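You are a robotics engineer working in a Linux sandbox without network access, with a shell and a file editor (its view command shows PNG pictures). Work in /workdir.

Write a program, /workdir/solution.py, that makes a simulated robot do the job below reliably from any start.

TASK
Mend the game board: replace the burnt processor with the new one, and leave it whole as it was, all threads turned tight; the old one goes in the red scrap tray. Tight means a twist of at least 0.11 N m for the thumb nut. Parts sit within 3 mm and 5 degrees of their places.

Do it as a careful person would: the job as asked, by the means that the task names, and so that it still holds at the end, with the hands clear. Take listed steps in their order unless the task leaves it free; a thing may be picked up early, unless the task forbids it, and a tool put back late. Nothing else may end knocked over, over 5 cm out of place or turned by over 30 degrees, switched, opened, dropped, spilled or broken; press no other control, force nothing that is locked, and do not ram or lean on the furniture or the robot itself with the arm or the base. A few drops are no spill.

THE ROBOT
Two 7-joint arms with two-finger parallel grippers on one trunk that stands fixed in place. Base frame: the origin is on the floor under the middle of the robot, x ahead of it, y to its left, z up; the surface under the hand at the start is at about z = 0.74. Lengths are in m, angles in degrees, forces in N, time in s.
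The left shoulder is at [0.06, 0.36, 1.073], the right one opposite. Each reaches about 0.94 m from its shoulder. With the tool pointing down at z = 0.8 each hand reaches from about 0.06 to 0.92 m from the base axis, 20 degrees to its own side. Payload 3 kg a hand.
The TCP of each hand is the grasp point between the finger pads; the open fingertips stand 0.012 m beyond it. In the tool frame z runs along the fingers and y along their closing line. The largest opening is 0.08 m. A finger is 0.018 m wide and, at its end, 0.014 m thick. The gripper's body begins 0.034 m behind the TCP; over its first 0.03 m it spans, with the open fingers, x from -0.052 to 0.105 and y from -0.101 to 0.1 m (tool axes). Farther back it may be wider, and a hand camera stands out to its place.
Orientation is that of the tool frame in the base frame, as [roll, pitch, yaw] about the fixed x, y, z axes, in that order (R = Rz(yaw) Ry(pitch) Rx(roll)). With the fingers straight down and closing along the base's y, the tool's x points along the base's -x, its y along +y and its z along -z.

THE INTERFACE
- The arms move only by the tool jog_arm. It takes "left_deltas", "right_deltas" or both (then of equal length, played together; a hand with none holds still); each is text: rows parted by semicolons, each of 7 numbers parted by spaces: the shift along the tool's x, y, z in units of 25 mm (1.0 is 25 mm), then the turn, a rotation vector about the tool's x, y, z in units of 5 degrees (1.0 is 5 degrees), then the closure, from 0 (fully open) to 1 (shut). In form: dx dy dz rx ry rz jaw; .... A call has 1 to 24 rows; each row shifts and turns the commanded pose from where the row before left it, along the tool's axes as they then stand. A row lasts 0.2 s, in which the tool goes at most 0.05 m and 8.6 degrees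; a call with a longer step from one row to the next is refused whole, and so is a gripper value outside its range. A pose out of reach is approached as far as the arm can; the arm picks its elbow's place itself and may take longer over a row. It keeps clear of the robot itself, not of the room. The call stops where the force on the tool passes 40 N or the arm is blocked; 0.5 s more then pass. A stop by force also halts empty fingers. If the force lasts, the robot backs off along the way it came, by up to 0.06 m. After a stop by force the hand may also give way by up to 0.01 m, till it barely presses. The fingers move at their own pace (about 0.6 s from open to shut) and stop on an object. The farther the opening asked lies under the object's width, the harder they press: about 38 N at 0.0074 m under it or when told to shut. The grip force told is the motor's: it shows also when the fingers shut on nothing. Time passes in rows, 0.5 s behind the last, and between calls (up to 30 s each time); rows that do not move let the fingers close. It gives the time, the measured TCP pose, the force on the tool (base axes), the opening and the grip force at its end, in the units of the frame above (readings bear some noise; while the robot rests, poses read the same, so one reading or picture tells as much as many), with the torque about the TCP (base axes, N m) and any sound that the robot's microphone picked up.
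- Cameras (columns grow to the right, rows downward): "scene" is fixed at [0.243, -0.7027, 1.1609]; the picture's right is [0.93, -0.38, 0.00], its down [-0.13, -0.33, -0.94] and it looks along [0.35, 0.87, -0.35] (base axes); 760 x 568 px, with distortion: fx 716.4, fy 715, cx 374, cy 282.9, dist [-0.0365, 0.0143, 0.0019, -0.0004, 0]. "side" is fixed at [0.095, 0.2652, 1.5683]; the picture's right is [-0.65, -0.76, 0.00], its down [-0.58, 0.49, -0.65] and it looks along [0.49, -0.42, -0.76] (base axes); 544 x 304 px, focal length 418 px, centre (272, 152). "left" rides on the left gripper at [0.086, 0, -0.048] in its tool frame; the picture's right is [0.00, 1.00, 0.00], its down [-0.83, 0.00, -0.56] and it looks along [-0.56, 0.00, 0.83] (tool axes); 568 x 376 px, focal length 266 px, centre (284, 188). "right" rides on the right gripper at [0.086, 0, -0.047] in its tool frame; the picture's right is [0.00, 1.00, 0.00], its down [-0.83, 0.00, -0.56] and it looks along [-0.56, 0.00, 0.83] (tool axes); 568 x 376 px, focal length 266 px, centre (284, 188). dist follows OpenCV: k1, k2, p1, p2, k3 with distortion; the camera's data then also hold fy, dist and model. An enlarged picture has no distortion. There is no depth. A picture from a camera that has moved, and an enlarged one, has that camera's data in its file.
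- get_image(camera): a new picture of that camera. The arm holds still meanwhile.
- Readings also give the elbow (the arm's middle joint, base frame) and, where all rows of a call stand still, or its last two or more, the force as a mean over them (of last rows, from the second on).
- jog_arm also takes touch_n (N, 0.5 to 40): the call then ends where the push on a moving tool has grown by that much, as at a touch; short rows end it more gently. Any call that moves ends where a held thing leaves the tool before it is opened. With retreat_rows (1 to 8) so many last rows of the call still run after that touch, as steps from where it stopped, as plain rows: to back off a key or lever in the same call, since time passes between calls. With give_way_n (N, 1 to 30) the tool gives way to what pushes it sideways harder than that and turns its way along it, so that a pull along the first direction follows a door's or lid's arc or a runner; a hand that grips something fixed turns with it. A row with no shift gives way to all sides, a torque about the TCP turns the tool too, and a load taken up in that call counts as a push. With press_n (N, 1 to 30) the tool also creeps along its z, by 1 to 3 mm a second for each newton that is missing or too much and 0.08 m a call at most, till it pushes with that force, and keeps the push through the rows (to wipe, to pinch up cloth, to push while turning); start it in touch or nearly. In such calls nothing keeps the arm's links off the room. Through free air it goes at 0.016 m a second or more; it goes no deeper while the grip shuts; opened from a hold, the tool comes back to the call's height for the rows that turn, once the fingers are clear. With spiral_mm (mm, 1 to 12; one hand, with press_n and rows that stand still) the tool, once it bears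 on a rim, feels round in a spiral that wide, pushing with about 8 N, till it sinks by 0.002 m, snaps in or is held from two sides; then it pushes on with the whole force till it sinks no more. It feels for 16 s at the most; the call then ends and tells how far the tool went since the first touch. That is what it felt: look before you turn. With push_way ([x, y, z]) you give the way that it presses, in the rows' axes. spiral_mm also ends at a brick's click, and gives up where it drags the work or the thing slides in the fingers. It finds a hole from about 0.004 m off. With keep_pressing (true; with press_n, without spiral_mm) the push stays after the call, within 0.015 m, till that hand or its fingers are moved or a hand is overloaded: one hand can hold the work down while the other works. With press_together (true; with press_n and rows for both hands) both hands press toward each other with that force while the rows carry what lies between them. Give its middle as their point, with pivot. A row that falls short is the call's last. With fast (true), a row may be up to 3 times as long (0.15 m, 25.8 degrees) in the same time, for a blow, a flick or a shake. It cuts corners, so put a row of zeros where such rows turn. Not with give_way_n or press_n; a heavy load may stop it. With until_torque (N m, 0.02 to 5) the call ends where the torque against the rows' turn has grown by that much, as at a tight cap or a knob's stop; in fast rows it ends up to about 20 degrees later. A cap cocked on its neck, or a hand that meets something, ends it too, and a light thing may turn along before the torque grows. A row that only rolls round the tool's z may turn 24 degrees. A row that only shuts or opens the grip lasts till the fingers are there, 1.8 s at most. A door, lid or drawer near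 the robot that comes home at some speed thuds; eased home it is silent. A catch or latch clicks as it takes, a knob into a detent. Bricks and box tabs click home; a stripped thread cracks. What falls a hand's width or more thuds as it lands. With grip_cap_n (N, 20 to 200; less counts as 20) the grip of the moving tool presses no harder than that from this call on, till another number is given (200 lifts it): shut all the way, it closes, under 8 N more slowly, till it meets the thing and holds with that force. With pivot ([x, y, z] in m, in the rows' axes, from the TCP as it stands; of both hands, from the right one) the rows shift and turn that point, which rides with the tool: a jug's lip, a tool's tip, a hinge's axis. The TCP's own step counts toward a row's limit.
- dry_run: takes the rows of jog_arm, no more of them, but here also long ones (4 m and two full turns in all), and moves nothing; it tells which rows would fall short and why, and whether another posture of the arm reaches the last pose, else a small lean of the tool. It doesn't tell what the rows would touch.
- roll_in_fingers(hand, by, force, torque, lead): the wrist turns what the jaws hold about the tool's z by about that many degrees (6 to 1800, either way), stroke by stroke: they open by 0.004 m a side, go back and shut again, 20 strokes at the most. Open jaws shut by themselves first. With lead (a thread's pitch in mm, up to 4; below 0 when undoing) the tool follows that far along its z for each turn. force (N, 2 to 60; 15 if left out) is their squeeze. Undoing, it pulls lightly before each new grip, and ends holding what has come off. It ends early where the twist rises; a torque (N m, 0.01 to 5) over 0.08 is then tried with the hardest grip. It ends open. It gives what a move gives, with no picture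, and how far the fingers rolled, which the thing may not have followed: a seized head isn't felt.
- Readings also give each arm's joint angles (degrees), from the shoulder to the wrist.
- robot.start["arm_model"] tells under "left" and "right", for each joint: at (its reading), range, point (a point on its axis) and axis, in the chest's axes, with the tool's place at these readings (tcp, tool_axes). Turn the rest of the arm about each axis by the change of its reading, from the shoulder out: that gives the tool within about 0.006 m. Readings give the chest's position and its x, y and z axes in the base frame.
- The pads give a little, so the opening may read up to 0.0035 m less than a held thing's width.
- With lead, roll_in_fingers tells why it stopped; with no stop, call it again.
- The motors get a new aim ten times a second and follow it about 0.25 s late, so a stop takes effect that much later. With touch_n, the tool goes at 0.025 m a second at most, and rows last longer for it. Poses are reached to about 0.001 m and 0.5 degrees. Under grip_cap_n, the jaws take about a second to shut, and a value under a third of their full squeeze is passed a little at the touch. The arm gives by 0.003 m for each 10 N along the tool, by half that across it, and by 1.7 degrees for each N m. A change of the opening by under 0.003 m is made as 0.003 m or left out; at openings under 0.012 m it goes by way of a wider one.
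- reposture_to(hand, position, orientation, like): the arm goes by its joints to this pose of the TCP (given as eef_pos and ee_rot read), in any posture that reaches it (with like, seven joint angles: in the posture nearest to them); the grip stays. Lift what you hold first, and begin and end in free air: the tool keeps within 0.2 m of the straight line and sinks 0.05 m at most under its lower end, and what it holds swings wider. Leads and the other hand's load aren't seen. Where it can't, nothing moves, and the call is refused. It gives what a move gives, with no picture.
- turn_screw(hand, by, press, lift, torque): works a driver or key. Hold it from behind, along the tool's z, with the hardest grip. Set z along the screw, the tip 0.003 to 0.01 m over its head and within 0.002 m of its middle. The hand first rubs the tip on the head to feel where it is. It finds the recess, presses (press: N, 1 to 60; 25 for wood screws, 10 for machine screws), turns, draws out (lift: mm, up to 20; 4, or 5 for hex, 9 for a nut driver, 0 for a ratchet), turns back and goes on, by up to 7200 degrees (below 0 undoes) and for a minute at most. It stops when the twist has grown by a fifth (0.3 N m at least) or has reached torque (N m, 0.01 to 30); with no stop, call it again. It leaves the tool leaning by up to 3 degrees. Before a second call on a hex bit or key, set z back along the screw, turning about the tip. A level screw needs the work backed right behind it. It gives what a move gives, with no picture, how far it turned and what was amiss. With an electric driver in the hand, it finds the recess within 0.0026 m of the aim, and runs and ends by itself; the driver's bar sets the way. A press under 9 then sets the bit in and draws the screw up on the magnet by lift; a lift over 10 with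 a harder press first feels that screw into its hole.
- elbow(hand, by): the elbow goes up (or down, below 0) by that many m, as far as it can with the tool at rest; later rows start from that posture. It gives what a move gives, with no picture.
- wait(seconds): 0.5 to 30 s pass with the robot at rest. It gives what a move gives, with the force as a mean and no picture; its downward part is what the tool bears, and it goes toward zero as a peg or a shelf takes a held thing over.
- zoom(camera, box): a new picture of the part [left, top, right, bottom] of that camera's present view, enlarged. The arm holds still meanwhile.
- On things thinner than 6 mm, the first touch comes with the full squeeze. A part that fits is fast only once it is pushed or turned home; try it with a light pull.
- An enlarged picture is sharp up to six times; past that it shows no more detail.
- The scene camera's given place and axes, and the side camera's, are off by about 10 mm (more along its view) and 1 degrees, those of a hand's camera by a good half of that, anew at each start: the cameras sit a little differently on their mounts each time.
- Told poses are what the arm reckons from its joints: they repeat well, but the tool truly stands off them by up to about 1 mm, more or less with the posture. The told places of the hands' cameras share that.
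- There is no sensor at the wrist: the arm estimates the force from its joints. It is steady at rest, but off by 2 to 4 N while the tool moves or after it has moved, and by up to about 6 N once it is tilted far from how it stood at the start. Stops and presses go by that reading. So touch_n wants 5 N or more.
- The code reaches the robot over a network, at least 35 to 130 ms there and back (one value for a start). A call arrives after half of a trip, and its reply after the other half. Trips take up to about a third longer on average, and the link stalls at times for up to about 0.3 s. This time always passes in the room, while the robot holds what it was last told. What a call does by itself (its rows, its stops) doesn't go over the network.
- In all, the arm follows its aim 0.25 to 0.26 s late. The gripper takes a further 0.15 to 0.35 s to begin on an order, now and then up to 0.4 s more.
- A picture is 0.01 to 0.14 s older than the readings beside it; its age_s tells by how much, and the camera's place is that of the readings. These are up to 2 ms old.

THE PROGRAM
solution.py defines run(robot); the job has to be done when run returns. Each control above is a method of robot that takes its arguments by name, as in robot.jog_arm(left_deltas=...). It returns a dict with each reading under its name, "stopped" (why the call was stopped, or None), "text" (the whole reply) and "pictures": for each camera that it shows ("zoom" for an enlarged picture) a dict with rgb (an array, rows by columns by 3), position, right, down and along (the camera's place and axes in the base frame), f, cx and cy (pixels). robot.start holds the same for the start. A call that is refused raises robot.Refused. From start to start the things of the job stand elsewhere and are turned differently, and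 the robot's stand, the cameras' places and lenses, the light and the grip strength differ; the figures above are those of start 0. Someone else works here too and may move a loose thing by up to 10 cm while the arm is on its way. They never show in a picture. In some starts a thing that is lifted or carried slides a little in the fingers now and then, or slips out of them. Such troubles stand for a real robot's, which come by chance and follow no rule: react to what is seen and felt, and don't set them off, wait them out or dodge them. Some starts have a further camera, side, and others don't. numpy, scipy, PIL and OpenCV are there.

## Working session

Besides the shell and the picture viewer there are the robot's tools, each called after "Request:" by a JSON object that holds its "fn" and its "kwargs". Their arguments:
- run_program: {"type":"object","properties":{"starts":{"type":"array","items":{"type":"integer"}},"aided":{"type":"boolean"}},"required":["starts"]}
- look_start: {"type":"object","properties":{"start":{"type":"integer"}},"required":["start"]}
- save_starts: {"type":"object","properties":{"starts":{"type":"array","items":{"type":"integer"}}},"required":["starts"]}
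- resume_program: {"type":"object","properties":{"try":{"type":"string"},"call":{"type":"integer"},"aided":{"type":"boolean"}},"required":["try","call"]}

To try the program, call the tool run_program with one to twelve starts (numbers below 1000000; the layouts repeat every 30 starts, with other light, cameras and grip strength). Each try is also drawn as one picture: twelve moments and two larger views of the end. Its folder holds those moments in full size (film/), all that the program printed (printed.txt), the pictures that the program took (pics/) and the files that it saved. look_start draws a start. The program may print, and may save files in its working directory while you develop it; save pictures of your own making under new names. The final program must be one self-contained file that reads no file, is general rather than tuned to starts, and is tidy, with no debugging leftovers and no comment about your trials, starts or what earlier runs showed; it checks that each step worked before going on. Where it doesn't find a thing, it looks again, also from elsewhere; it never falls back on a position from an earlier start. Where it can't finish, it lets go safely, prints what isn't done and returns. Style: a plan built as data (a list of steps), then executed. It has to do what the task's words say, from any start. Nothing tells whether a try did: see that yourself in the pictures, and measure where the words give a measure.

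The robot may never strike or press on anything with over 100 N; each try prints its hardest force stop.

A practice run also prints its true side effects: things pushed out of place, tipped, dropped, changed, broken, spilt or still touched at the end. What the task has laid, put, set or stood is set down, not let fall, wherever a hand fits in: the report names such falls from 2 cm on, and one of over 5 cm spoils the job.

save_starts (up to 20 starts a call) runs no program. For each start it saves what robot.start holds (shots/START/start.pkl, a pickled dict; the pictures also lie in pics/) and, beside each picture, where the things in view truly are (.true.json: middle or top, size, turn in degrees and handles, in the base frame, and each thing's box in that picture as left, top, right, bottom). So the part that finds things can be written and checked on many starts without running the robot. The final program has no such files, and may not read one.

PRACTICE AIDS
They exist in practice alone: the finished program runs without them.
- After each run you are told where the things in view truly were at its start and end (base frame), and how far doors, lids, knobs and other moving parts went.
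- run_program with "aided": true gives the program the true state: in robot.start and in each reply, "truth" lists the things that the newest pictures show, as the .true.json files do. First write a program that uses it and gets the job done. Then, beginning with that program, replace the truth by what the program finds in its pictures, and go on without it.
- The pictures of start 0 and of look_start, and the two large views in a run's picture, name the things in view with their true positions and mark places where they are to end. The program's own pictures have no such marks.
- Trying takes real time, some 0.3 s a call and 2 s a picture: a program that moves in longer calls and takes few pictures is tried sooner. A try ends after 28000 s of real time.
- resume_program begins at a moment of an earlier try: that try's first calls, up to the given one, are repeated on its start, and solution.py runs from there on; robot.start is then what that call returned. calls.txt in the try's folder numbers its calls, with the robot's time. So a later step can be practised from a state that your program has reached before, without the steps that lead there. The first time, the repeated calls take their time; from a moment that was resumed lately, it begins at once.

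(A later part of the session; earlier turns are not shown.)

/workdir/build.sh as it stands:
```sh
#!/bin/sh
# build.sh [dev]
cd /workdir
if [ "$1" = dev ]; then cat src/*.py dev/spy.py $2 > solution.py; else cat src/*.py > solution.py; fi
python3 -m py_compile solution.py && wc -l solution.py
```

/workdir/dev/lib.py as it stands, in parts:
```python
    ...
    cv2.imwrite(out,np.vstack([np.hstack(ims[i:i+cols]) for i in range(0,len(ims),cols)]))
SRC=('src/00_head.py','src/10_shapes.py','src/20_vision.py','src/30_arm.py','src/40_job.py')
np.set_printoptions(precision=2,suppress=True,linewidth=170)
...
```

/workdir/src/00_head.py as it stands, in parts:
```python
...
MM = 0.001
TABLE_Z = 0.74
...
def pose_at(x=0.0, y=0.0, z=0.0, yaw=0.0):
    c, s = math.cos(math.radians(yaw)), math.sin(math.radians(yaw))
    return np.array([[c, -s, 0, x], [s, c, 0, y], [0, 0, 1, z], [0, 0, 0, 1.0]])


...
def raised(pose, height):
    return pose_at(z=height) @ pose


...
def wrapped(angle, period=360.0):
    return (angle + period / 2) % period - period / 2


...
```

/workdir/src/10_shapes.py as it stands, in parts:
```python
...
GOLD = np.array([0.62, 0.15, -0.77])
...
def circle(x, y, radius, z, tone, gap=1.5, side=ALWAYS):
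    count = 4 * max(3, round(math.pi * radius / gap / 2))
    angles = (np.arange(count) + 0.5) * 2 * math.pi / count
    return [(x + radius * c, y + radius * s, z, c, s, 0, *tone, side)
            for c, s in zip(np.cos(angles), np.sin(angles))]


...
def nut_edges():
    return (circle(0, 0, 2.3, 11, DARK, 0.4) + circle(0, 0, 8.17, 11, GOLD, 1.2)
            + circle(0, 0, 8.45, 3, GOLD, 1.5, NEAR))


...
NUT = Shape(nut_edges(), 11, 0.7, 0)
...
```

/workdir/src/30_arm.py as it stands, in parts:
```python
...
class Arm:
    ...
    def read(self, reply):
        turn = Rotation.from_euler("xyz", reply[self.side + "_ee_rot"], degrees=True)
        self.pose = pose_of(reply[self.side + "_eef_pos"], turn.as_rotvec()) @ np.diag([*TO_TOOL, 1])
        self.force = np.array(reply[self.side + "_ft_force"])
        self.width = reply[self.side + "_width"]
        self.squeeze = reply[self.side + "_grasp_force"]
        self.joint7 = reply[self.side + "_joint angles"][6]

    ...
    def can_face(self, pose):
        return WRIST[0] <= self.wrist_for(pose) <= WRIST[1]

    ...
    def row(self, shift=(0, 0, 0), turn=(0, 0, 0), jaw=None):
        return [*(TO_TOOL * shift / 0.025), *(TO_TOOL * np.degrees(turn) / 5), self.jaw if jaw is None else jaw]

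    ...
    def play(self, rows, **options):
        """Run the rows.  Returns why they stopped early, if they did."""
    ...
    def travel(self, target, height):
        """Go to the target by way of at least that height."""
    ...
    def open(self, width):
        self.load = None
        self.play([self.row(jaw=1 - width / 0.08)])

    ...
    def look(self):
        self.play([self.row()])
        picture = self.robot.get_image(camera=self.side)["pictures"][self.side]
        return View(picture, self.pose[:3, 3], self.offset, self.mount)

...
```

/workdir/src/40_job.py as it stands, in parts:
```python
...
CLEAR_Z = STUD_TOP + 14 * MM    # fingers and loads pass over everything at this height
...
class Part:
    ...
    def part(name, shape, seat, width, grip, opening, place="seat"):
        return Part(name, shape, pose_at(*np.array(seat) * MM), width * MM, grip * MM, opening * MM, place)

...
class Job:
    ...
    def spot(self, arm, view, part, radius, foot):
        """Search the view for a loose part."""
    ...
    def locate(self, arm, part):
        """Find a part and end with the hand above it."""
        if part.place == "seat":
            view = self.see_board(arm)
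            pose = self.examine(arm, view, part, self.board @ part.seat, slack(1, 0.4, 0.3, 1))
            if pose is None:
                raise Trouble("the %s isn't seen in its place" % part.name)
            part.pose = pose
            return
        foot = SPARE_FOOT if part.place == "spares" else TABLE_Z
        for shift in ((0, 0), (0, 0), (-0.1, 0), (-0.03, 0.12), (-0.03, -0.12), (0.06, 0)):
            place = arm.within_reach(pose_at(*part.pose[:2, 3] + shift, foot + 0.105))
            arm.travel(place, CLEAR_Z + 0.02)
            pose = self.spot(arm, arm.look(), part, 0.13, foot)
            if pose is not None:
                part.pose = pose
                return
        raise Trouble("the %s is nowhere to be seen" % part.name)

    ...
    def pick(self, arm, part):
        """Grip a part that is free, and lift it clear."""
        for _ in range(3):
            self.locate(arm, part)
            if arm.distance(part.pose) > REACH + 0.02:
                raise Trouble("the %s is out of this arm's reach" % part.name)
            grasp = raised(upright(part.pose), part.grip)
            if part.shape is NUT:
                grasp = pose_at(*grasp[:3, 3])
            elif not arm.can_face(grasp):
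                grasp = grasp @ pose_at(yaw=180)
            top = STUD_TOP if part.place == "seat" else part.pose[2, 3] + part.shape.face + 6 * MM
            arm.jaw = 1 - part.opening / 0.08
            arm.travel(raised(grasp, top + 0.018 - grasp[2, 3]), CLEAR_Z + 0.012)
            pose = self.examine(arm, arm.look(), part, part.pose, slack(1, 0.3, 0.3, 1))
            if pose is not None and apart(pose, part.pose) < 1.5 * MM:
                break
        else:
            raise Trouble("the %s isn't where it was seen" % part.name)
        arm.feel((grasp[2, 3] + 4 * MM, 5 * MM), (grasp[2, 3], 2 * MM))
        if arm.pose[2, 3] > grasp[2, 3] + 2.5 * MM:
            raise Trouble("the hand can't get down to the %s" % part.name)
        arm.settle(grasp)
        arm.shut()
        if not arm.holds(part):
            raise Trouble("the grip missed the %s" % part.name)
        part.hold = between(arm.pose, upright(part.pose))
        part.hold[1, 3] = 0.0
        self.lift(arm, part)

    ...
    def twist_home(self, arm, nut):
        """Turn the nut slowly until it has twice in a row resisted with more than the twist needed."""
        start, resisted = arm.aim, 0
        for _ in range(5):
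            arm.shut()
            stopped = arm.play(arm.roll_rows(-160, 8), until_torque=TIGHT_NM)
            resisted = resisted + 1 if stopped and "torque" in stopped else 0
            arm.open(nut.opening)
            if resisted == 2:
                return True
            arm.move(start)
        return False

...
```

View /tmp/v/a.png

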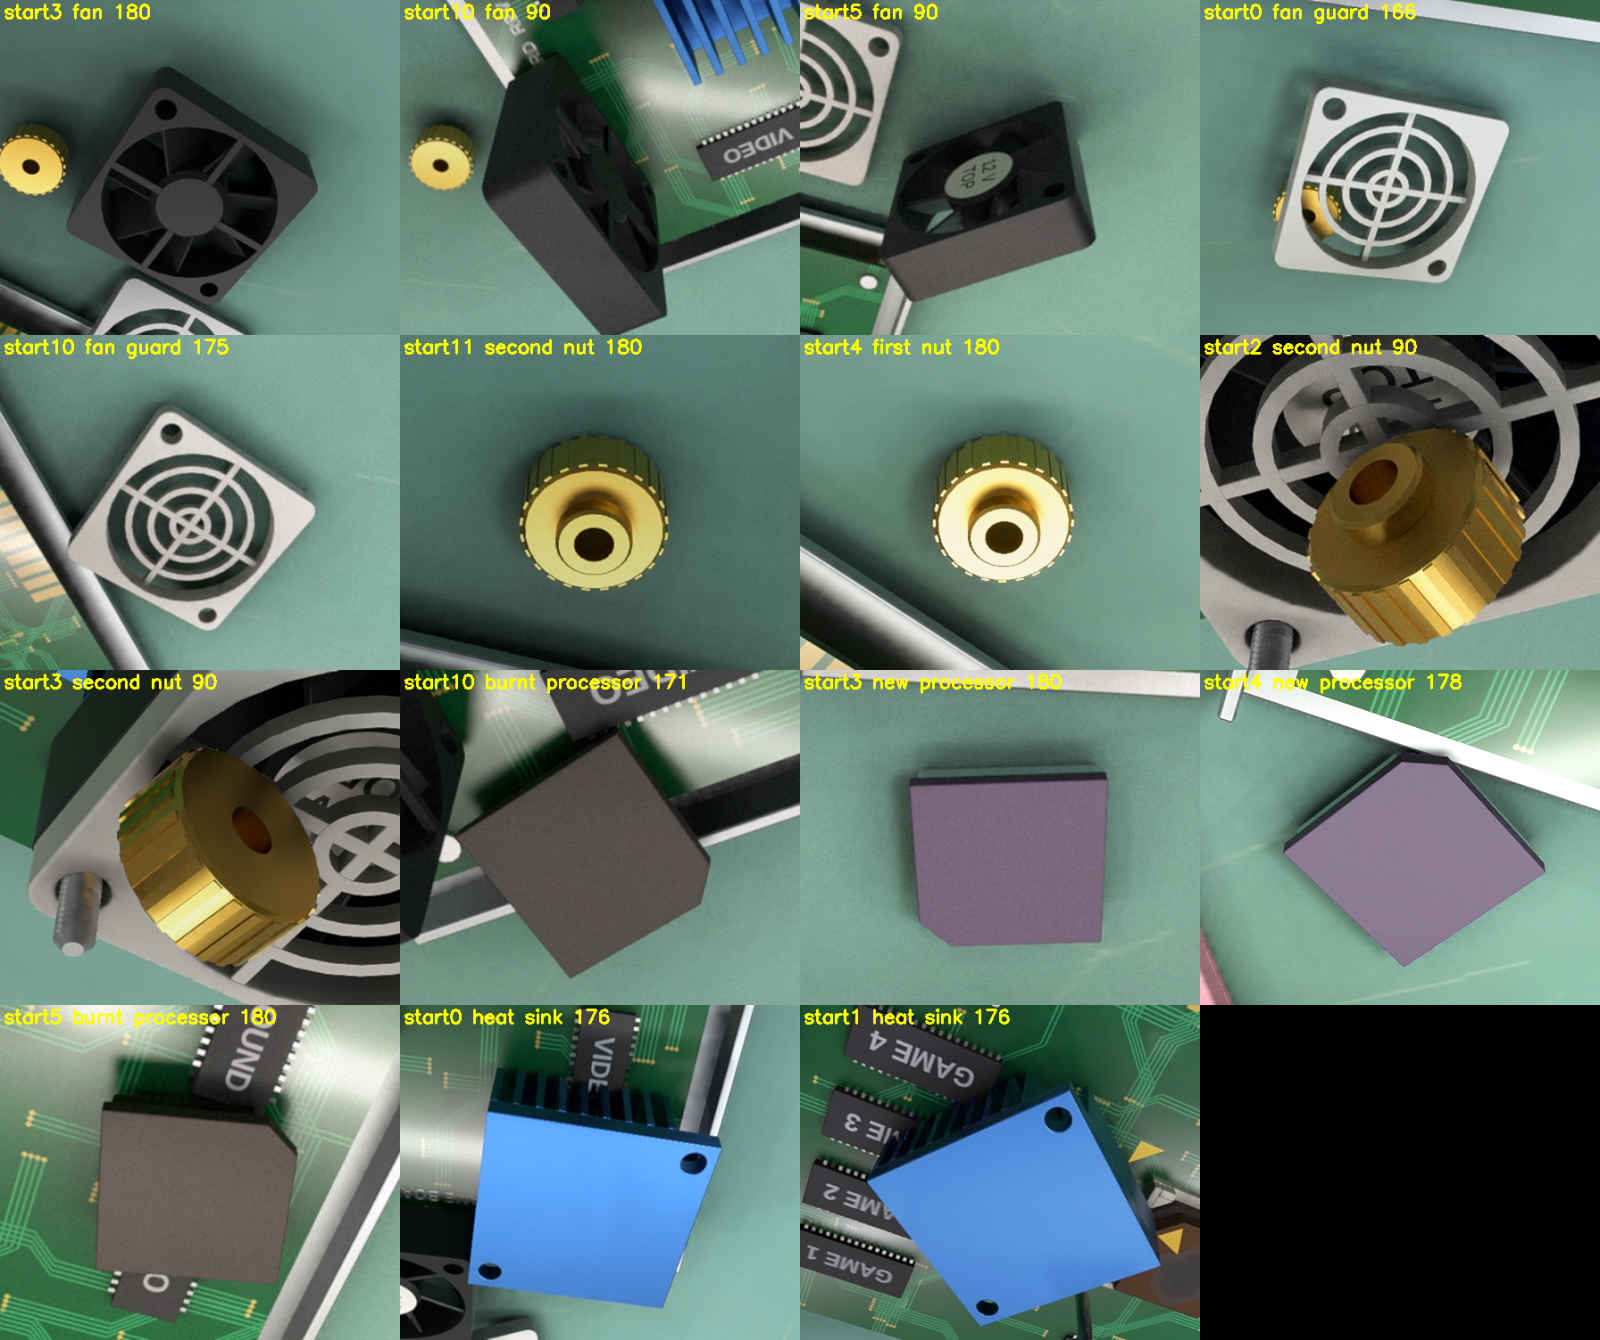

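```bash
cd /workdir; python3 - <<'EOF'
p='src/10_shapes.py'; s=open(p).read()
s=s.replace("circle(0, 0, 8.17, 11, GOLD, 1.2)","circle(0, 0, 8.1, 11, GOLD, 1.2)").replace("circle(0, 0, 8.45, 3,","circle(0, 0, 8.38, 3,")
open(p,'w').write(s)
p='src/30_arm.py'; s=open(p).read()
s=s.replace("""        for _ in range(5):
            error = (target - self.pose)[:3, 3]
            if math.hypot(*error[:2]) < 0.3 * MM and abs(error[2]) < 0.6 * MM:
                break
            self.play([self.row(0.6 * self.aim[:3, :3].T @ error), self.row()])""","""        for allowed in np.linspace(0.3, 0.65, 8) * MM:
            error = (target - self.pose)[:3, 3]
            if math.hypot(*error[:2]) < allowed and abs(error[2]) < 0.7 * MM:
                break
            self.play([self.row(0.5 * self.aim[:3, :3].T @ error)])""")
open(p,'w').write(s)
p='src/40_job.py'; s=open(p).read()
s=s.replace("""            if part.shape is NUT:
                grasp = pose_at(*grasp[:3, 3])
            elif""","""            if part.shape is NUT:
                x, y = (grasp - self.board)[:2, 3]
                grasp = pose_at(*grasp[:3, 3], wrapped(math.degrees(math.atan2(y, x)), 180) * (math.hypot(x, y) < 0.16))
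                if not arm.can_face(grasp):
                    grasp = grasp @ pose_at(yaw=180)
            elif""")
s=s.replace("""            arm.travel(raised(grasp, top + 0.018 - grasp[2, 3]), CLEAR_Z + 0.012)
""","""            arm.travel(raised(grasp, max(top + 0.018, 0.80) - grasp[2, 3]), CLEAR_Z + 0.012)
""")
s=s.replace("""            pose = self.spot(arm, arm.look(), part, 0.13, foot)
            if pose is not None:""","""            view = arm.look()
            pose = self.spot(arm, view, part, 0.13, foot)
            if pose is None:
                pose = self.spot(arm, view, part, 0.13, TABLE_Z + 14 * MM if foot == TABLE_Z else TABLE_Z)
            if pose is not None:""")
open(p,'w').write(s)
EOF
./build.sh dev
```

```text
1293 solution.py
```

Request:
{"fn": "run_program", "kwargs": {"starts": [13,14,15,16,17,18,19,20,21,22,23,24], "aided": true}}

```text
start 13: the program ran to its end; ended at 822 s after 562 calls; force stops 0; side effects: none; picture: runs/015_start13/film.png
truly, at the start (base frame, m): game board middle [0.562, -0.007, 0.776], turned -111.0 degrees; heat sink middle [0.57, 0.012, 0.775], turned -111.0 degrees; cooling fan middle [0.569, 0.012, 0.792], turned -111.0 degrees; fan guard middle [0.57, 0.012, 0.803], turned -111.0 degrees; new processor middle [0.592, -0.278, 0.756], turned -117.0 degrees; thumb nut middle [0.558, 0.038, 0.811], turned -111.0 degrees; thumb nut middle [0.581, -0.014, 0.811], turned -111.0 degrees; burnt processor middle [0.57, 0.012, 0.761], turned -111.0 degrees; game scrap top [0.611, 0.218, 0.744], turned -92.0 degrees; red scrap tray middle [0.611, 0.218, 0.755], turned -92.0 degrees; game board leaflet middle [0.811, -0.094, 0.873], turned -87.0 degrees; pink spares tray middle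 [0.592, -0.278, 0.755], turned -117.0 degrees; yellow cloth middle [0.64, 0.436, 0.756], its own corners [[0.615, 0.505, 0.741], [0.564, 0.422, 0.741], [0.694, 0.317, 0.741], [0.734, 0.495, 0.741]], 34% lying open; large green button middle [0.898, -0.294, 1.309], turned -90.0 degrees; large orange button middle [0.898, -0.35, 1.309], turned -90.0 degrees; button tray middle [0.93, -0.35, 1.305], turned -90.0 degrees
truly, at the end (base frame, m): game board middle [0.559, -0.006, 0.776], turned -110.0 degrees; heat sink middle [0.565, 0.012, 0.775], turned -111.0 degrees; cooling fan middle [0.566, 0.012, 0.792], turned -111.0 degrees; fan guard middle [0.566, 0.013, 0.802], turned -110.0 degrees; new processor middle [0.566, 0.012, 0.761], turned -109.0 degrees; thumb nut middle [0.554, 0.038, 0.811], turned 15.0 degrees; thumb nut middle [0.578, -0.013, 0.811], turned 7.0 degrees; burnt processor middle [0.616, 0.222, 0.748], turned -90.0 degrees; game scrap top [0.611, 0.218, 0.744], turned -92.0 degrees; yellow cloth middle [0.64, 0.436, 0.756], its own corners [[0.615, 0.505, 0.741], [0.564, 0.422, 0.741], [0.694, 0.317, 0.741], [0.734, 0.495, 0.741]], 34% lying open; pink spares tray middle [0.592, -0.278, 0.755], turned -117.0 degrees; teal handheld middle [0.57, 0.61, 0.749], turned 0.0 degrees; red scrap tray middle [0.611, 0.218, 0.755], turned -92.0 degrees; orange t-shirt middle [0.648, -0.58, 0.77], its own corners (two of the hem, then the upper outer ends) [[0.571, -0.56, 0.742], [0.638, -0.609, 0.745], [0.636, -0.666, 0.741], [0.593, -0.491, 0.741]], the middle of its top edge [0.746, -0.605, 0.749], 18% lying open; brown mailer right inner wall middle [0.426, 0.669, 0.741], turned to 0.0 degrees (shut 90.0, open 0.0); brown mailer right wall top middle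 [0.426, 0.702, 0.741], turned to 0.0 degrees (shut 90.0, open 0.0)
truly, parts that move: brown mailer right inner wall turns from 90 (shut) to 0 (open) degrees: 0 at the start, 0 to 0 on the way, 0 at the end; brown mailer right wall top turns from 90 (shut) to 0 (open) degrees: 0 at the start, 0 to 0 on the way, 0 at the end; brown mailer right outer wall turns from 90 (shut) to 0 (open) degrees: -0 at the start, -0 to -0 on the way, -0 at the end
The board is mended.
sim time 822, calls 562

start 14: the program ran to its end; ended at 861 s after 567 calls; force stops 0; side effects: none; picture: runs/015_start14/film.png
truly, at the start (base frame, m): game board middle [0.544, 0.017, 0.776], turned -121.0 degrees; heat sink middle [0.554, 0.034, 0.775], turned -121.0 degrees; cooling fan middle [0.554, 0.035, 0.792], turned -121.0 degrees; fan guard middle [0.554, 0.035, 0.803], turned -121.0 degrees; new processor middle [0.604, -0.256, 0.756], turned -98.0 degrees; thumb nut middle [0.547, 0.062, 0.811], turned -121.0 degrees; thumb nut middle [0.561, 0.007, 0.811], turned -121.0 degrees; burnt processor middle [0.554, 0.034, 0.761], turned -121.0 degrees; game scrap top [0.586, 0.294, 0.744], turned -84.0 degrees; pink spares tray middle [0.604, -0.256, 0.755], turned -98.0 degrees; red scrap tray middle [0.586, 0.294, 0.755], turned -84.0 degrees; game board leaflet middle [0.809, -0.111, 0.873], turned -96.0 degrees; orange t-shirt middle [0.648, -0.48, 0.77], its own corners (two of the hem, then the upper outer ends) [[0.571, -0.46, 0.742], [0.638, -0.509, 0.745], [0.636, -0.566, 0.741], [0.593, -0.391, 0.741]], the middle of its top edge [0.746, -0.505, 0.749], 18% lying open; yellow cloth middle [0.64, 0.536, 0.756], its own corners [[0.615, 0.605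, 0.741], [0.564, 0.522, 0.741], [0.694, 0.417, 0.741], [0.734, 0.595, 0.741]], 34% lying open
truly, at the end (base frame, m): game board middle [0.54, 0.019, 0.776], turned -120.0 degrees; heat sink middle [0.549, 0.036, 0.775], turned -120.0 degrees; cooling fan middle [0.55, 0.037, 0.792], turned -120.0 degrees; fan guard middle [0.55, 0.037, 0.802], turned -120.0 degrees; new processor middle [0.55, 0.037, 0.761], turned -120.0 degrees; thumb nut middle [0.543, 0.064, 0.811], turned 71.0 degrees; thumb nut middle [0.558, 0.009, 0.811], turned -53.0 degrees; burnt processor middle [0.591, 0.297, 0.748], turned -84.0 degrees; game scrap top [0.586, 0.294, 0.744], turned -84.0 degrees; red scrap tray middle [0.586, 0.294, 0.755], turned -84.0 degrees; orange t-shirt middle [0.648, -0.48, 0.77], its own corners (two of the hem, then the upper outer ends) [[0.571, -0.46, 0.742], [0.638, -0.509, 0.745], [0.636, -0.566, 0.741], [0.593, -0.391, 0.741]], the middle of its top edge [0.746, -0.505, 0.749], 18% lying open; pink spares tray middle [0.604, -0.256, 0.755], turned -98.0 degrees; yellow cloth middle [0.64, 0.536, 0.756], its own corners [[0.615, 0.605, 0.741], [0.564, 0.522, 0.741], [0.694, 0.417, 0.741], [0.734, 0.595, 0.741]], 34% lying open; teal handheld middle [0.57, 0.71, 0.749], turned 0.0 degrees
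The board is mended.
sim time 862, calls 567

start 15: the program ran to its end; ended at 817 s after 593 calls; force stops 0; side effects: none; picture: runs/015_start15/film.png
truly, at the start (base frame, m): game board middle [0.729, 0.084, 0.776], turned -79.0 degrees; heat sink middle [0.726, 0.104, 0.775], turned -79.0 degrees; cooling fan middle [0.725, 0.104, 0.792], turned -79.0 degrees; fan guard middle [0.725, 0.104, 0.803], turned -79.0 degrees; new processor middle [0.707, -0.226, 0.756], turned -62.0 degrees; thumb nut middle [0.702, 0.12, 0.811], turned -79.0 degrees; thumb nut middle [0.749, 0.088, 0.811], turned -79.0 degrees; burnt processor middle [0.726, 0.104, 0.761], turned -79.0 degrees; game scrap top [0.722, 0.294, 0.744], turned -62.0 degrees; pink spares tray middle [0.707, -0.226, 0.755], turned -62.0 degrees; red scrap tray middle [0.722, 0.294, 0.755], turned -62.0 degrees
truly, at the end (base frame, m): game board middle [0.728, 0.084, 0.776], turned -78.0 degrees; heat sink middle [0.723, 0.103, 0.775], turned -79.0 degrees; cooling fan middle [0.724, 0.104, 0.792], turned -79.0 degrees; fan guard middle [0.723, 0.104, 0.802], turned -79.0 degrees; new processor middle [0.723, 0.104, 0.761], turned -79.0 degrees; thumb nut middle [0.7, 0.12, 0.811], turned 38.0 degrees; thumb nut middle [0.747, 0.089, 0.811], turned -179.0 degrees; burnt processor middle [0.729, 0.296, 0.748], turned -63.0 degrees; game scrap top [0.723, 0.294, 0.744], turned -62.0 degrees; orange t-shirt middle [0.749, -0.48, 0.77], its own corners (two of the hem, then the upper outer ends) [[0.671, -0.459, 0.742], [0.738, -0.509, 0.745], [0.736, -0.565, 0.741], [0.693, -0.391, 0.741]], the middle of its top edge [0.846, -0.505, 0.749], 18% lying open; red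 scrap tray middle [0.723, 0.294, 0.755], turned -62.0 degrees; yellow cloth middle [0.739, 0.537, 0.756], its own corners [[0.715, 0.605, 0.741], [0.664, 0.522, 0.741], [0.794, 0.417, 0.741], [0.834, 0.595, 0.741]], 34% lying open; pink spares tray middle [0.707, -0.226, 0.755], turned -62.0 degrees
The board is mended.
sim time 817, calls 593

start 16: the program ran to its end; ended at 776 s after 549 calls; force stops 0; side effects: none; picture: runs/015_start16/film.png
truly, at the start (base frame, m): game board middle [0.557, 0.12, 0.776], turned -54.0 degrees; heat sink middle [0.545, 0.136, 0.775], turned -54.0 degrees; cooling fan middle [0.545, 0.136, 0.792], turned -53.0 degrees; fan guard middle [0.544, 0.136, 0.803], turned -53.0 degrees; new processor middle [0.613, -0.145, 0.756], turned -111.0 degrees; thumb nut middle [0.517, 0.14, 0.811], turned -54.0 degrees; thumb nut middle [0.573, 0.132, 0.811], turned -54.0 degrees; burnt processor middle [0.545, 0.136, 0.761], turned -54.0 degrees; game scrap top [0.603, 0.357, 0.744], turned -99.0 degrees; pink spares tray middle [0.613, -0.145, 0.755], turned -111.0 degrees; red scrap tray middle [0.603, 0.357, 0.755], turned -99.0 degrees; orange t-shirt middle [0.649, -0.43, 0.77], its own corners (two of the hem, then the upper outer ends) [[0.571, -0.409, 0.742], [0.638, -0.459, 0.745], [0.636, -0.515, 0.741], [0.593, -0.341, 0.741]], the middle of its top edge [0.746, -0.455, 0.749], 18% lying open; game board leaflet middle [0.857, 0.171, 0.873], turned -80.0 degrees
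truly, at the end (base frame, m): game board middle [0.555, 0.121, 0.776], turned -53.0 degrees; heat sink middle [0.542, 0.137, 0.775], turned -54.0 degrees; cooling fan middle [0.542, 0.137, 0.792], turned -54.0 degrees; fan guard middle [0.542, 0.137, 0.802], turned -54.0 degrees; new processor middle [0.542, 0.137, 0.761], turned -55.0 degrees; thumb nut middle [0.515, 0.141, 0.811], turned 89.0 degrees; thumb nut middle [0.571, 0.133, 0.811], turned -108.0 degrees; burnt processor middle [0.612, 0.36, 0.748], turned -96.0 degrees; game scrap top [0.603, 0.357, 0.744], turned -99.0 degrees; red scrap tray middle [0.603, 0.357, 0.755], turned -99.0 degrees; orange t-shirt middle [0.649, -0.43, 0.77], its own corners (two of the hem, then the upper outer ends) [[0.571, -0.409, 0.742], [0.638, -0.459, 0.745], [0.636, -0.515, 0.741], [0.593, -0.341, 0.741]], the middle of its top edge [0.746, -0.455, 0.749], 18% lying open; yellow cloth middle [0.639, 0.587, 0.756], its own corners [[0.615, 0.655, 0.741], [0.564, 0.572, 0.741], [0.694, 0.467, 0.741], [0.734, 0.645, 0.741]], 34% lying open; pink spares tray middle [0.613, -0.145, 0.755], turned -111.0 degrees
The board is mended.
sim time 776, calls 549

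start 17: the program ran to its end; ended at 855 s after 553 calls; force stops 0; side effects: none; picture: runs/015_start17/film.png
truly, at the start (base frame, m): game board middle [0.596, -0.047, 0.776], turned -136.0 degrees; heat sink middle [0.61, -0.033, 0.775], turned -136.0 degrees; cooling fan middle [0.61, -0.033, 0.792], turned -136.0 degrees; fan guard middle [0.611, -0.033, 0.803], turned -136.0 degrees; new processor middle [0.604, -0.249, 0.756], turned -92.0 degrees; thumb nut middle [0.611, -0.005, 0.811], turned -136.0 degrees; thumb nut middle [0.61, -0.062, 0.811], turned -136.0 degrees; game scrap top [0.61, 0.274, 0.744], turned -74.0 degrees; pink spares tray middle [0.604, -0.249, 0.755], turned -92.0 degrees; red scrap tray middle [0.61, 0.274, 0.755], turned -74.0 degrees; orange t-shirt middle [0.649, -0.53, 0.77], its own corners (two of the hem, then the upper outer ends) [[0.571, -0.509, 0.742], [0.638, -0.559, 0.745], [0.636, -0.615, 0.741], [0.593, -0.441, 0.741]], the middle of its top edge [0.746, -0.555, 0.749], 18% lying open
truly, at the end (base frame, m): game board middle [0.595, -0.047, 0.776], turned -136.0 degrees; heat sink middle [0.609, -0.033, 0.775], turned -136.0 degrees; cooling fan middle [0.609, -0.033, 0.792], turned -136.0 degrees; fan guard middle [0.608, -0.033, 0.802], turned -136.0 degrees; new processor middle [0.609, -0.033, 0.761], turned -136.0 degrees; thumb nut middle [0.61, -0.005, 0.811], turned -88.0 degrees; thumb nut middle [0.609, -0.062, 0.811], turned -25.0 degrees; burnt processor middle [0.623, 0.272, 0.748], turned -71.0 degrees; game scrap top [0.61, 0.274, 0.744], turned -74.0 degrees; yellow cloth middle [0.639, 0.487, 0.756], its own corners [[0.615, 0.555, 0.741], [0.564, 0.472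, 0.741], [0.694, 0.367, 0.741], [0.734, 0.545, 0.741]], 34% lying open; red scrap tray middle [0.61, 0.274, 0.755], turned -74.0 degrees; orange t-shirt middle [0.649, -0.53, 0.77], its own corners (two of the hem, then the upper outer ends) [[0.571, -0.509, 0.742], [0.638, -0.559, 0.745], [0.636, -0.615, 0.741], [0.593, -0.441, 0.741]], the middle of its top edge [0.746, -0.555, 0.749], 18% lying open; pink spares tray middle [0.604, -0.249, 0.755], turned -92.0 degrees; teal handheld middle [0.57, 0.66, 0.749], turned 0.0 degrees; brown mailer right inner wall middle [0.426, 0.72, 0.741], turned to 0.0 degrees (shut 90.0, open 0.0); brown mailer right wall top middle [0.426, 0.752, 0.741], turned to 0.0 degrees (shut 90.0, open 0.0)
truly, parts that move: brown mailer right inner wall turns from 90 (shut) to 0 (open) degrees: 0 at the start, 0 to 0 on the way, 0 at the end; brown mailer right wall top turns from 90 (shut) to 0 (open) degrees: 0 at the start, 0 to 0 on the way, 0 at the end
The board is mended.
sim time 855, calls 553

start 18: the program ran to its end; ended at 784 s after 625 calls; force stops 0; side effects: none; picture: runs/015_start18/film.png
truly, at the start (base frame, m): game board middle [0.607, 0.041, 0.776], turned -49.0 degrees; heat sink middle [0.594, 0.056, 0.775], turned -49.0 degrees; cooling fan middle [0.593, 0.056, 0.792], turned -49.0 degrees; fan guard middle [0.593, 0.056, 0.803], turned -49.0 degrees; new processor middle [0.692, -0.216, 0.756], turned -93.0 degrees; thumb nut middle [0.565, 0.058, 0.811], turned -49.0 degrees; thumb nut middle [0.622, 0.054, 0.811], turned -49.0 degrees; burnt processor middle [0.594, 0.056, 0.761], turned -49.0 degrees; game scrap top [0.688, 0.36, 0.744], turned -104.0 degrees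; pink spares tray middle [0.692, -0.216, 0.755], turned -93.0 degrees; red scrap tray middle [0.688, 0.36, 0.755], turned -104.0 degrees; orange t-shirt middle [0.748, -0.48, 0.77], its own corners (two of the hem, then the upper outer ends) [[0.671, -0.46, 0.742], [0.738, -0.509, 0.745], [0.736, -0.566, 0.741], [0.693, -0.391, 0.741]], the middle of its top edge [0.846, -0.505, 0.749], 18% lying open; game board leaflet middle [0.947, -0.062, 0.873], turned -92.0 degrees
truly, at the end (base frame, m): game board middle [0.604, 0.04, 0.776], turned -49.0 degrees; heat sink middle [0.59, 0.055, 0.775], turned -49.0 degrees; cooling fan middle [0.59, 0.056, 0.793], turned -49.0 degrees; fan guard middle [0.59, 0.055, 0.803], turned -49.0 degrees; new processor middle [0.59, 0.055, 0.761], turned -49.0 degrees; thumb nut middle [0.562, 0.057, 0.811], turned 87.0 degrees; thumb nut middle [0.57, -0.01, 0.759], turned -112.0 degrees; burnt processor middle [0.688, 0.368, 0.748], turned -99.0 degrees; game scrap top [0.688, 0.36, 0.744], turned -104.0 degrees; red scrap tray middle [0.688, 0.36, 0.755], turned -104.0 degrees; orange t-shirt middle [0.748, -0.48, 0.77], its own corners (two of the hem, then the upper outer ends) [[0.671, -0.46, 0.742], [0.738, -0.509, 0.745], [0.736, -0.566, 0.741], [0.693, -0.391, 0.741]], the middle of its top edge [0.846, -0.505, 0.749], 18% lying open; pink spares tray middle [0.692, -0.216, 0.755], turned -93.0 degrees; yellow cloth middle [0.74, 0.536, 0.756], its own corners [[0.715, 0.605, 0.741], [0.664, 0.522, 0.741], [0.794, 0.417, 0.741], [0.834, 0.595, 0.741]], 34% lying open
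truly, parts that move: brown mailer right inner wall turns from 90 (shut) to 0 (open) degrees: 0 at the start, 0 to 0 on the way, 0 at the end
  trouble: the second nut slipped out of the hand
  trouble: the second nut isn't where it was seen
  trouble: the second nut isn't where it was seen
  trouble: the second nut isn't where it was seen
  trouble: the second nut isn't where it was seen
Not done: screw the second nut tight
sim time 784, calls 625

start 19: the program ran to its end; ended at 239 s after 199 calls; force stops 0; side effects: none; picture: runs/015_start19/film.png
truly, at the start (base frame, m): game board middle [0.661, -0.08, 0.776], turned -68.0 degrees; heat sink middle [0.654, -0.061, 0.775], turned -68.0 degrees; cooling fan middle [0.653, -0.061, 0.792], turned -68.0 degrees; fan guard middle [0.653, -0.061, 0.803], turned -68.0 degrees; new processor middle [0.744, -0.309, 0.756], turned -84.0 degrees; thumb nut middle [0.628, -0.05, 0.811], turned -68.0 degrees; thumb nut middle [0.68, -0.073, 0.811], turned -68.0 degrees; burnt processor middle [0.654, -0.061, 0.761], turned -68.0 degrees; game scrap top [0.771, 0.215, 0.744], turned -81.0 degrees; pink spares tray middle [0.744, -0.309, 0.755], turned -84.0 degrees; red scrap tray middle [0.771, 0.215, 0.755], turned -81.0 degrees
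truly, at the end (base frame, m): game board middle [0.661, -0.08, 0.776], turned -68.0 degrees; heat sink middle [0.653, -0.061, 0.775], turned -68.0 degrees; cooling fan middle [0.653, -0.061, 0.792], turned -68.0 degrees; fan guard middle [0.653, -0.061, 0.803], turned -68.0 degrees; new processor middle [0.744, -0.309, 0.756], turned -84.0 degrees; thumb nut middle [0.627, -0.05, 0.815], turned 105.0 degrees; thumb nut middle [0.679, -0.073, 0.811], turned -68.0 degrees; burnt processor middle [0.653, -0.061, 0.761], turned -68.0 degrees; game scrap top [0.771, 0.215, 0.744], turned -81.0 degrees; pink spares tray middle [0.744, -0.309, 0.755], turned -84.0 degrees; teal handheld middle [0.72, 0.61, 0.749], turned 0.0 degrees; yellow cloth middle [0.789, 0.437, 0.756], its own corners [[0.765, 0.505, 0.741], [0.714, 0.422, 0.741], [0.844, 0.317, 0.741], [0.884, 0.495, 0.741]], 34% lying open
  trouble: the first nut slipped out of the hand
  trouble: the first nut is nowhere to be seen
  trouble: the first nut is nowhere to be seen
  trouble: the first nut is nowhere to be seen
  trouble: the first nut is nowhere to be seen
Not done: take off the first nut; take off the second nut; take off the fan guard; take off the fan; take off the heat sink; put the burnt processor in the scrap tray; put in the new processor; put on the heat sink; put on the fan; put on the fan guard; screw the first nut tight; screw the second nut tight
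sim time 239, calls 199

start 20: the program ran to its end; ended at 959 s after 643 calls; force stops 0; side effects: none; picture: runs/015_start20/film.png
truly, at the start (base frame, m): game board middle [0.685, -0.094, 0.776], turned -132.0 degrees; heat sink middle [0.698, -0.079, 0.775], turned -132.0 degrees; cooling fan middle [0.698, -0.079, 0.792], turned -132.0 degrees; fan guard middle [0.699, -0.079, 0.803], turned -132.0 degrees; new processor middle [0.695, -0.378, 0.756], turned -105.0 degrees; thumb nut middle [0.697, -0.051, 0.811], turned -132.0 degrees; thumb nut middle [0.7, -0.107, 0.811], turned -132.0 degrees; burnt processor middle [0.698, -0.079, 0.761], turned -132.0 degrees; game scrap top [0.688, 0.163, 0.744], turned -75.0 degrees; red scrap tray middle [0.688, 0.163, 0.755], turned -75.0 degrees; yellow cloth middle [0.74, 0.436, 0.756], its own corners [[0.715, 0.505, 0.741], [0.664, 0.422, 0.741], [0.794, 0.317, 0.741], [0.834, 0.495, 0.741]], 34% lying open; pink spares tray middle [0.695, -0.378, 0.755], turned -105.0 degrees
truly, at the end (base frame, m): game board middle [0.684, -0.093, 0.776], turned -132.0 degrees; heat sink middle [0.698, -0.079, 0.774], turned -133.0 degrees; cooling fan middle [0.698, -0.079, 0.792], turned -133.0 degrees; fan guard middle [0.697, -0.079, 0.802], turned -133.0 degrees; new processor middle [0.698, -0.078, 0.761], turned -133.0 degrees; thumb nut middle [0.696, -0.05, 0.811], turned 53.0 degrees; thumb nut middle [0.699, -0.107, 0.811], turned 6.0 degrees; burnt processor middle [0.693, 0.163, 0.748], turned -78.0 degrees; game scrap top [0.688, 0.163, 0.744], turned -75.0 degrees; pink spares tray middle [0.695, -0.378, 0.755], turned -105.0 degrees; yellow cloth middle [0.74, 0.436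, 0.756], its own corners [[0.715, 0.505, 0.741], [0.664, 0.422, 0.741], [0.794, 0.317, 0.741], [0.834, 0.495, 0.741]], 34% lying open; teal handheld middle [0.67, 0.61, 0.749], turned 0.0 degrees; red scrap tray middle [0.688, 0.163, 0.755], turned -75.0 degrees; orange t-shirt middle [0.748, -0.58, 0.77], its own corners (two of the hem, then the upper outer ends) [[0.671, -0.56, 0.742], [0.738, -0.609, 0.745], [0.736, -0.666, 0.741], [0.693, -0.491, 0.741]], the middle of its top edge [0.846, -0.605, 0.749], 18% lying open
  trouble: the fan slipped out of the hand
The board is mended.
sim time 959, calls 643

start 21: the program ran to its end; ended at 820 s after 548 calls; force stops 0; side effects: none; picture: runs/015_start21/film.png
truly, at the start (base frame, m): game board middle [0.457, -0.155, 0.776], turned -93.0 degrees; heat sink middle [0.458, -0.135, 0.775], turned -93.0 degrees; cooling fan middle [0.458, -0.135, 0.792], turned -93.0 degrees; fan guard middle [0.458, -0.135, 0.803], turned -93.0 degrees; new processor middle [0.545, -0.406, 0.756], turned -58.0 degrees; thumb nut middle [0.44, -0.114, 0.811], turned -93.0 degrees; thumb nut middle [0.477, -0.157, 0.811], turned -93.0 degrees; game scrap top [0.553, 0.116, 0.744], turned -78.0 degrees; pink spares tray middle [0.545, -0.406, 0.755], turned -58.0 degrees; orange t-shirt middle [0.599, -0.63, 0.77], its own corners (two of the hem, then the upper outer ends) [[0.521, -0.609, 0.742], [0.588, -0.659, 0.745], [0.586, -0.715, 0.741], [0.543, -0.541, 0.741]], the middle of its top edge [0.696, -0.655, 0.749], 18% lying open; red scrap tray middle [0.553, 0.116, 0.755], turned -78.0 degrees; game board leaflet middle [0.739, -0.238, 0.873], turned -88.0 degrees
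truly, at the end (base frame, m): game board middle [0.453, -0.157, 0.776], turned -92.0 degrees; heat sink middle [0.453, -0.138, 0.775], turned -92.0 degrees; cooling fan middle [0.454, -0.137, 0.792], turned -92.0 degrees; fan guard middle [0.454, -0.138, 0.802], turned -92.0 degrees; new processor middle [0.454, -0.137, 0.761], turned -91.0 degrees; thumb nut middle [0.435, -0.117, 0.811], turned -127.0 degrees; thumb nut middle [0.473, -0.158, 0.811], turned -23.0 degrees; burnt processor middle [0.56, 0.116, 0.748], turned -78.0 degrees; game scrap top [0.553, 0.116, 0.744], turned -78.0 degrees; pink spares tray middle [0.545, -0.406, 0.755], turned -58.0 degrees; yellow cloth middle [0.589, 0.387, 0.756], its own corners [[0.565, 0.455, 0.741], [0.514, 0.372, 0.741], [0.644, 0.267, 0.741], [0.684, 0.445, 0.741]], 34% lying open; teal handheld middle [0.52, 0.56, 0.749], turned 0.0 degrees; brown mailer right inner wall middle [0.376, 0.619, 0.741], turned to 0.0 degrees (shut 90.0, open 0.0); brown mailer right wall top middle [0.376, 0.652, 0.741], turned to 0.0 degrees (shut 90.0, open 0.0); orange t-shirt middle [0.599, -0.63, 0.77], its own corners (two of the hem, then the upper outer ends) [[0.521, -0.609, 0.742], [0.588, -0.659, 0.745], [0.586, -0.715, 0.741], [0.543, -0.541, 0.741]], the middle of its top edge [0.696, -0.655, 0.749], 18% lying open; brown mailer right outer wall middle [0.376, 0.685, 0.741], turned to -0.0 degrees (shut 90.0, open 0.0)
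truly, parts that move: brown mailer right inner wall turns from 90 (shut) to 0 (open) degrees: 0 at the start, 0 to 0 on the way, 0 at the end; brown mailer right wall top turns from 90 (shut) to 0 (open) degrees: 0 at the start, 0 to 0 on the way, 0 at the end; brown mailer right outer wall turns from 90 (shut) to 0 (open) degrees: -0 at the start, -0 to -0 on the way, -0 at the end; brown mailer right back ear turns from 90 (shut) to 0 (open) degrees: 0 at the start, 0 to 0 on the way, 0 at the end; brown mailer right front ear turns from 90 (shut) to 0 (open) degrees: -0 at the start, -0 to -0 on the way, -0 at the end
The board is mended.
sim time 820, calls 548

start 22: the program ran to its end; ended at 993 s after 719 calls; force stops 0; side effects: none; picture: runs/015_start22/film.png
truly, at the start (base frame, m): game board middle [0.588, -0.091, 0.776], turned -101.0 degrees; heat sink middle [0.592, -0.071, 0.775], turned -101.0 degrees; cooling fan middle [0.592, -0.071, 0.792], turned -101.0 degrees; fan guard middle [0.592, -0.071, 0.803], turned -101.0 degrees; new processor middle [0.604, -0.291, 0.756], turned -87.0 degrees; thumb nut middle [0.577, -0.048, 0.811], turned -101.0 degrees; thumb nut middle [0.608, -0.095, 0.811], turned -101.0 degrees; game scrap top [0.595, 0.192, 0.744], turned -74.0 degrees; pink spares tray middle [0.604, -0.291, 0.755], turned -87.0 degrees; game board leaflet middle [0.868, -0.165, 0.873], turned -82.0 degrees; red scrap tray middle [0.595, 0.192, 0.755], turned -74.0 degrees; orange t-shirt middle [0.648, -0.58, 0.77], its own corners (two of the hem, then the upper outer ends) [[0.571, -0.56, 0.742], [0.638, -0.609, 0.745], [0.636, -0.666, 0.741], [0.593, -0.491, 0.741]], the middle of its top edge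 [0.746, -0.605, 0.749], 18% lying open; yellow cloth middle [0.64, 0.436, 0.756], its own corners [[0.615, 0.505, 0.741], [0.564, 0.422, 0.741], [0.694, 0.317, 0.741], [0.734, 0.495, 0.741]], 34% lying open
truly, at the end (base frame, m): game board middle [0.587, -0.092, 0.776], turned -101.0 degrees; heat sink middle [0.591, -0.072, 0.775], turned -102.0 degrees; cooling fan middle [0.591, -0.072, 0.792], turned -101.0 degrees; fan guard middle [0.591, -0.073, 0.802], turned -102.0 degrees; new processor middle [0.591, -0.072, 0.761], turned -103.0 degrees; thumb nut middle [0.575, -0.049, 0.811], turned -5.0 degrees; thumb nut middle [0.607, -0.096, 0.811], turned -178.0 degrees; burnt processor middle [0.593, 0.188, 0.748], turned -71.0 degrees; game scrap top [0.595, 0.192, 0.744], turned -74.0 degrees; yellow cloth middle [0.64, 0.436, 0.756], its own corners [[0.615, 0.505, 0.741], [0.564, 0.422, 0.741], [0.694, 0.317, 0.741], [0.734, 0.495, 0.741]], 34% lying open; pink spares tray middle [0.604, -0.291, 0.755], turned -87.0 degrees; teal handheld middle [0.57, 0.61, 0.749], turned 0.0 degrees; orange t-shirt middle [0.648, -0.58, 0.77], its own corners (two of the hem, then the upper outer ends) [[0.571, -0.56, 0.742], [0.638, -0.609, 0.745], [0.636, -0.666, 0.741], [0.593, -0.491, 0.741]], the middle of its top edge [0.746, -0.605, 0.749], 18% lying open; red scrap tray middle [0.595, 0.192, 0.755], turned -74.0 degrees; brown mailer right inner wall middle [0.426, 0.669, 0.741], turned to 0.0 degrees (shut 90.0, open 0.0); brown mailer right wall top middle [0.426, 0.702, 0.741], turned to 0.0 degrees (shut 90.0, open 0.0)
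truly, parts that move: brown mailer right inner wall turns from 90 (shut) to 0 (open) degrees: 0 at the start, 0 to 0 on the way, 0 at the end; brown mailer right wall top turns from 90 (shut) to 0 (open) degrees: 0 at the start, 0 to 0 on the way, 0 at the end; brown mailer right outer wall turns from 90 (shut) to 0 (open) degrees: -0 at the start, -0 to -0 on the way, -0 at the end; brown mailer right front ear turns from 90 (shut) to 0 (open) degrees: -0 at the start, -0 to -0 on the way, -0 at the end
  trouble: the new processor slipped out of the hand
  trouble: the grip missed the fan guard
  trouble: the second nut isn't where it was seen
  trouble: the second nut isn't where it was seen
  trouble: the second nut isn't where it was seen
The board is mended.
sim time 993, calls 719

start 23: the program ran to its end; ended at 840 s after 567 calls; force stops 0; side effects: none; picture: runs/015_start23/film.png
truly, at the start (base frame, m): game board middle [0.662, 0.104, 0.776], turned -93.0 degrees; heat sink middle [0.663, 0.124, 0.775], turned -93.0 degrees; cooling fan middle [0.663, 0.124, 0.792], turned -93.0 degrees; fan guard middle [0.663, 0.124, 0.803], turned -93.0 degrees; new processor middle [0.614, -0.184, 0.756], turned -68.0 degrees; thumb nut middle [0.644, 0.145, 0.811], turned -93.0 degrees; thumb nut middle [0.682, 0.103, 0.811], turned -93.0 degrees; game scrap top [0.593, 0.312, 0.744], turned -104.0 degrees; pink spares tray middle [0.614, -0.184, 0.755], turned -68.0 degrees; red scrap tray middle [0.593, 0.312, 0.755], turned -104.0 degrees; orange t-shirt middle [0.649, -0.43, 0.77], its own corners (two of the hem, then the upper outer ends) [[0.571, -0.409, 0.742], [0.638, -0.459, 0.745], [0.636, -0.515, 0.741], [0.593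, -0.341, 0.741]], the middle of its top edge [0.746, -0.455, 0.749], 18% lying open; game board leaflet middle [0.888, 0.167, 0.873], turned -88.0 degrees
truly, at the end (base frame, m): game board middle [0.66, 0.105, 0.776], turned -93.0 degrees; heat sink middle [0.66, 0.124, 0.775], turned -93.0 degrees; cooling fan middle [0.661, 0.124, 0.792], turned -93.0 degrees; fan guard middle [0.661, 0.124, 0.802], turned -93.0 degrees; new processor middle [0.661, 0.124, 0.761], turned -93.0 degrees; thumb nut middle [0.642, 0.146, 0.811], turned 38.0 degrees; thumb nut middle [0.68, 0.103, 0.811], turned -4.0 degrees; burnt processor middle [0.597, 0.314, 0.748], turned -103.0 degrees; game scrap top [0.593, 0.312, 0.744], turned -104.0 degrees; red scrap tray middle [0.593, 0.312, 0.755], turned -104.0 degrees; orange t-shirt middle [0.649, -0.43, 0.77], its own corners (two of the hem, then the upper outer ends) [[0.571, -0.409, 0.742], [0.638, -0.459, 0.745], [0.636, -0.515, 0.741], [0.593, -0.341, 0.741]], the middle of its top edge [0.746, -0.455, 0.749], 18% lying open; yellow cloth middle [0.639, 0.587, 0.756], its own corners [[0.615, 0.655, 0.741], [0.564, 0.572, 0.741], [0.694, 0.467, 0.741], [0.734, 0.645, 0.741]], 34% lying open; pink spares tray middle [0.614, -0.184, 0.755], turned -68.0 degrees
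The board is mended.
sim time 840, calls 567

start 24: the program ran to its end; ended at 883 s after 609 calls; force stops 0; side effects: none; picture: runs/015_start24/film.png
truly, at the start (base frame, m): game board middle [0.653, -0.108, 0.776], turned -109.0 degrees; heat sink middle [0.659, -0.089, 0.775], turned -109.0 degrees; cooling fan middle [0.659, -0.089, 0.792], turned -109.0 degrees; fan guard middle [0.659, -0.089, 0.803], turned -109.0 degrees; new processor middle [0.709, -0.344, 0.756], turned -108.0 degrees; thumb nut middle [0.647, -0.064, 0.811], turned -109.0 degrees; thumb nut middle [0.672, -0.115, 0.811], turned -109.0 degrees; burnt processor middle [0.659, -0.089, 0.761], turned -109.0 degrees; game scrap top [0.699, 0.171, 0.744], turned -87.0 degrees; red scrap tray middle [0.699, 0.171, 0.755], turned -87.0 degrees; pink spares tray middle [0.709, -0.344, 0.755], turned -108.0 degrees; yellow cloth middle [0.74, 0.386, 0.756], its own corners [[0.715, 0.455, 0.741], [0.664, 0.372, 0.741], [0.794, 0.267, 0.741], [0.834, 0.445, 0.741]], 34% lying open
truly, at the end (base frame, m): game board middle [0.652, -0.109, 0.776], turned -109.0 degrees; heat sink middle [0.658, -0.089, 0.775], turned -109.0 degrees; cooling fan middle [0.659, -0.089, 0.792], turned -109.0 degrees; fan guard middle [0.658, -0.09, 0.802], turned -109.0 degrees; new processor middle [0.658, -0.09, 0.761], turned -109.0 degrees; thumb nut middle [0.646, -0.064, 0.811], turned -4.0 degrees; thumb nut middle [0.671, -0.115, 0.811], turned 12.0 degrees; burnt processor middle [0.703, 0.17, 0.748], turned -90.0 degrees; game scrap top [0.7, 0.171, 0.744], turned -87.0 degrees; brown mailer right inner wall middle [0.526, 0.619, 0.741], turned to 0.0 degrees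 (shut 90.0, open 0.0); brown mailer right wall top middle [0.526, 0.652, 0.741], turned to 0.0 degrees (shut 90.0, open 0.0); teal handheld middle [0.67, 0.56, 0.749], turned 0.0 degrees; brown mailer right front ear middle [0.441, 0.693, 0.741], turned to -0.0 degrees (shut 90.0, open 0.0); pink spares tray middle [0.709, -0.344, 0.755], turned -108.0 degrees; brown mailer right outer wall middle [0.526, 0.684, 0.741], turned to -0.0 degrees (shut 90.0, open 0.0); yellow cloth middle [0.74, 0.386, 0.756], its own corners [[0.715, 0.455, 0.741], [0.664, 0.372, 0.741], [0.794, 0.267, 0.741], [0.834, 0.445, 0.741]], 34% lying open
truly, parts that move: brown mailer right inner wall turns from 90 (shut) to 0 (open) degrees: 0 at the start, 0 to 0 on the way, 0 at the end; brown mailer right wall top turns from 90 (shut) to 0 (open) degrees: 0 at the start, 0 to 0 on the way, 0 at the end; brown mailer right front ear turns from 90 (shut) to 0 (open) degrees: -0 at the start, -0 to -0 on the way, -0 at the end; brown mailer right outer wall turns from 90 (shut) to 0 (open) degrees: -0 at the start, -0 to -0 on the way, -0 at the end; brown mailer right back ear turns from 90 (shut) to 0 (open) degrees: 0 at the start, 0 to 0 on the way, 0 at the end
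  trouble: the fan slipped out of the hand
  trouble: the grip missed the first nut
The board is mended.
sim time 883, calls 609
```

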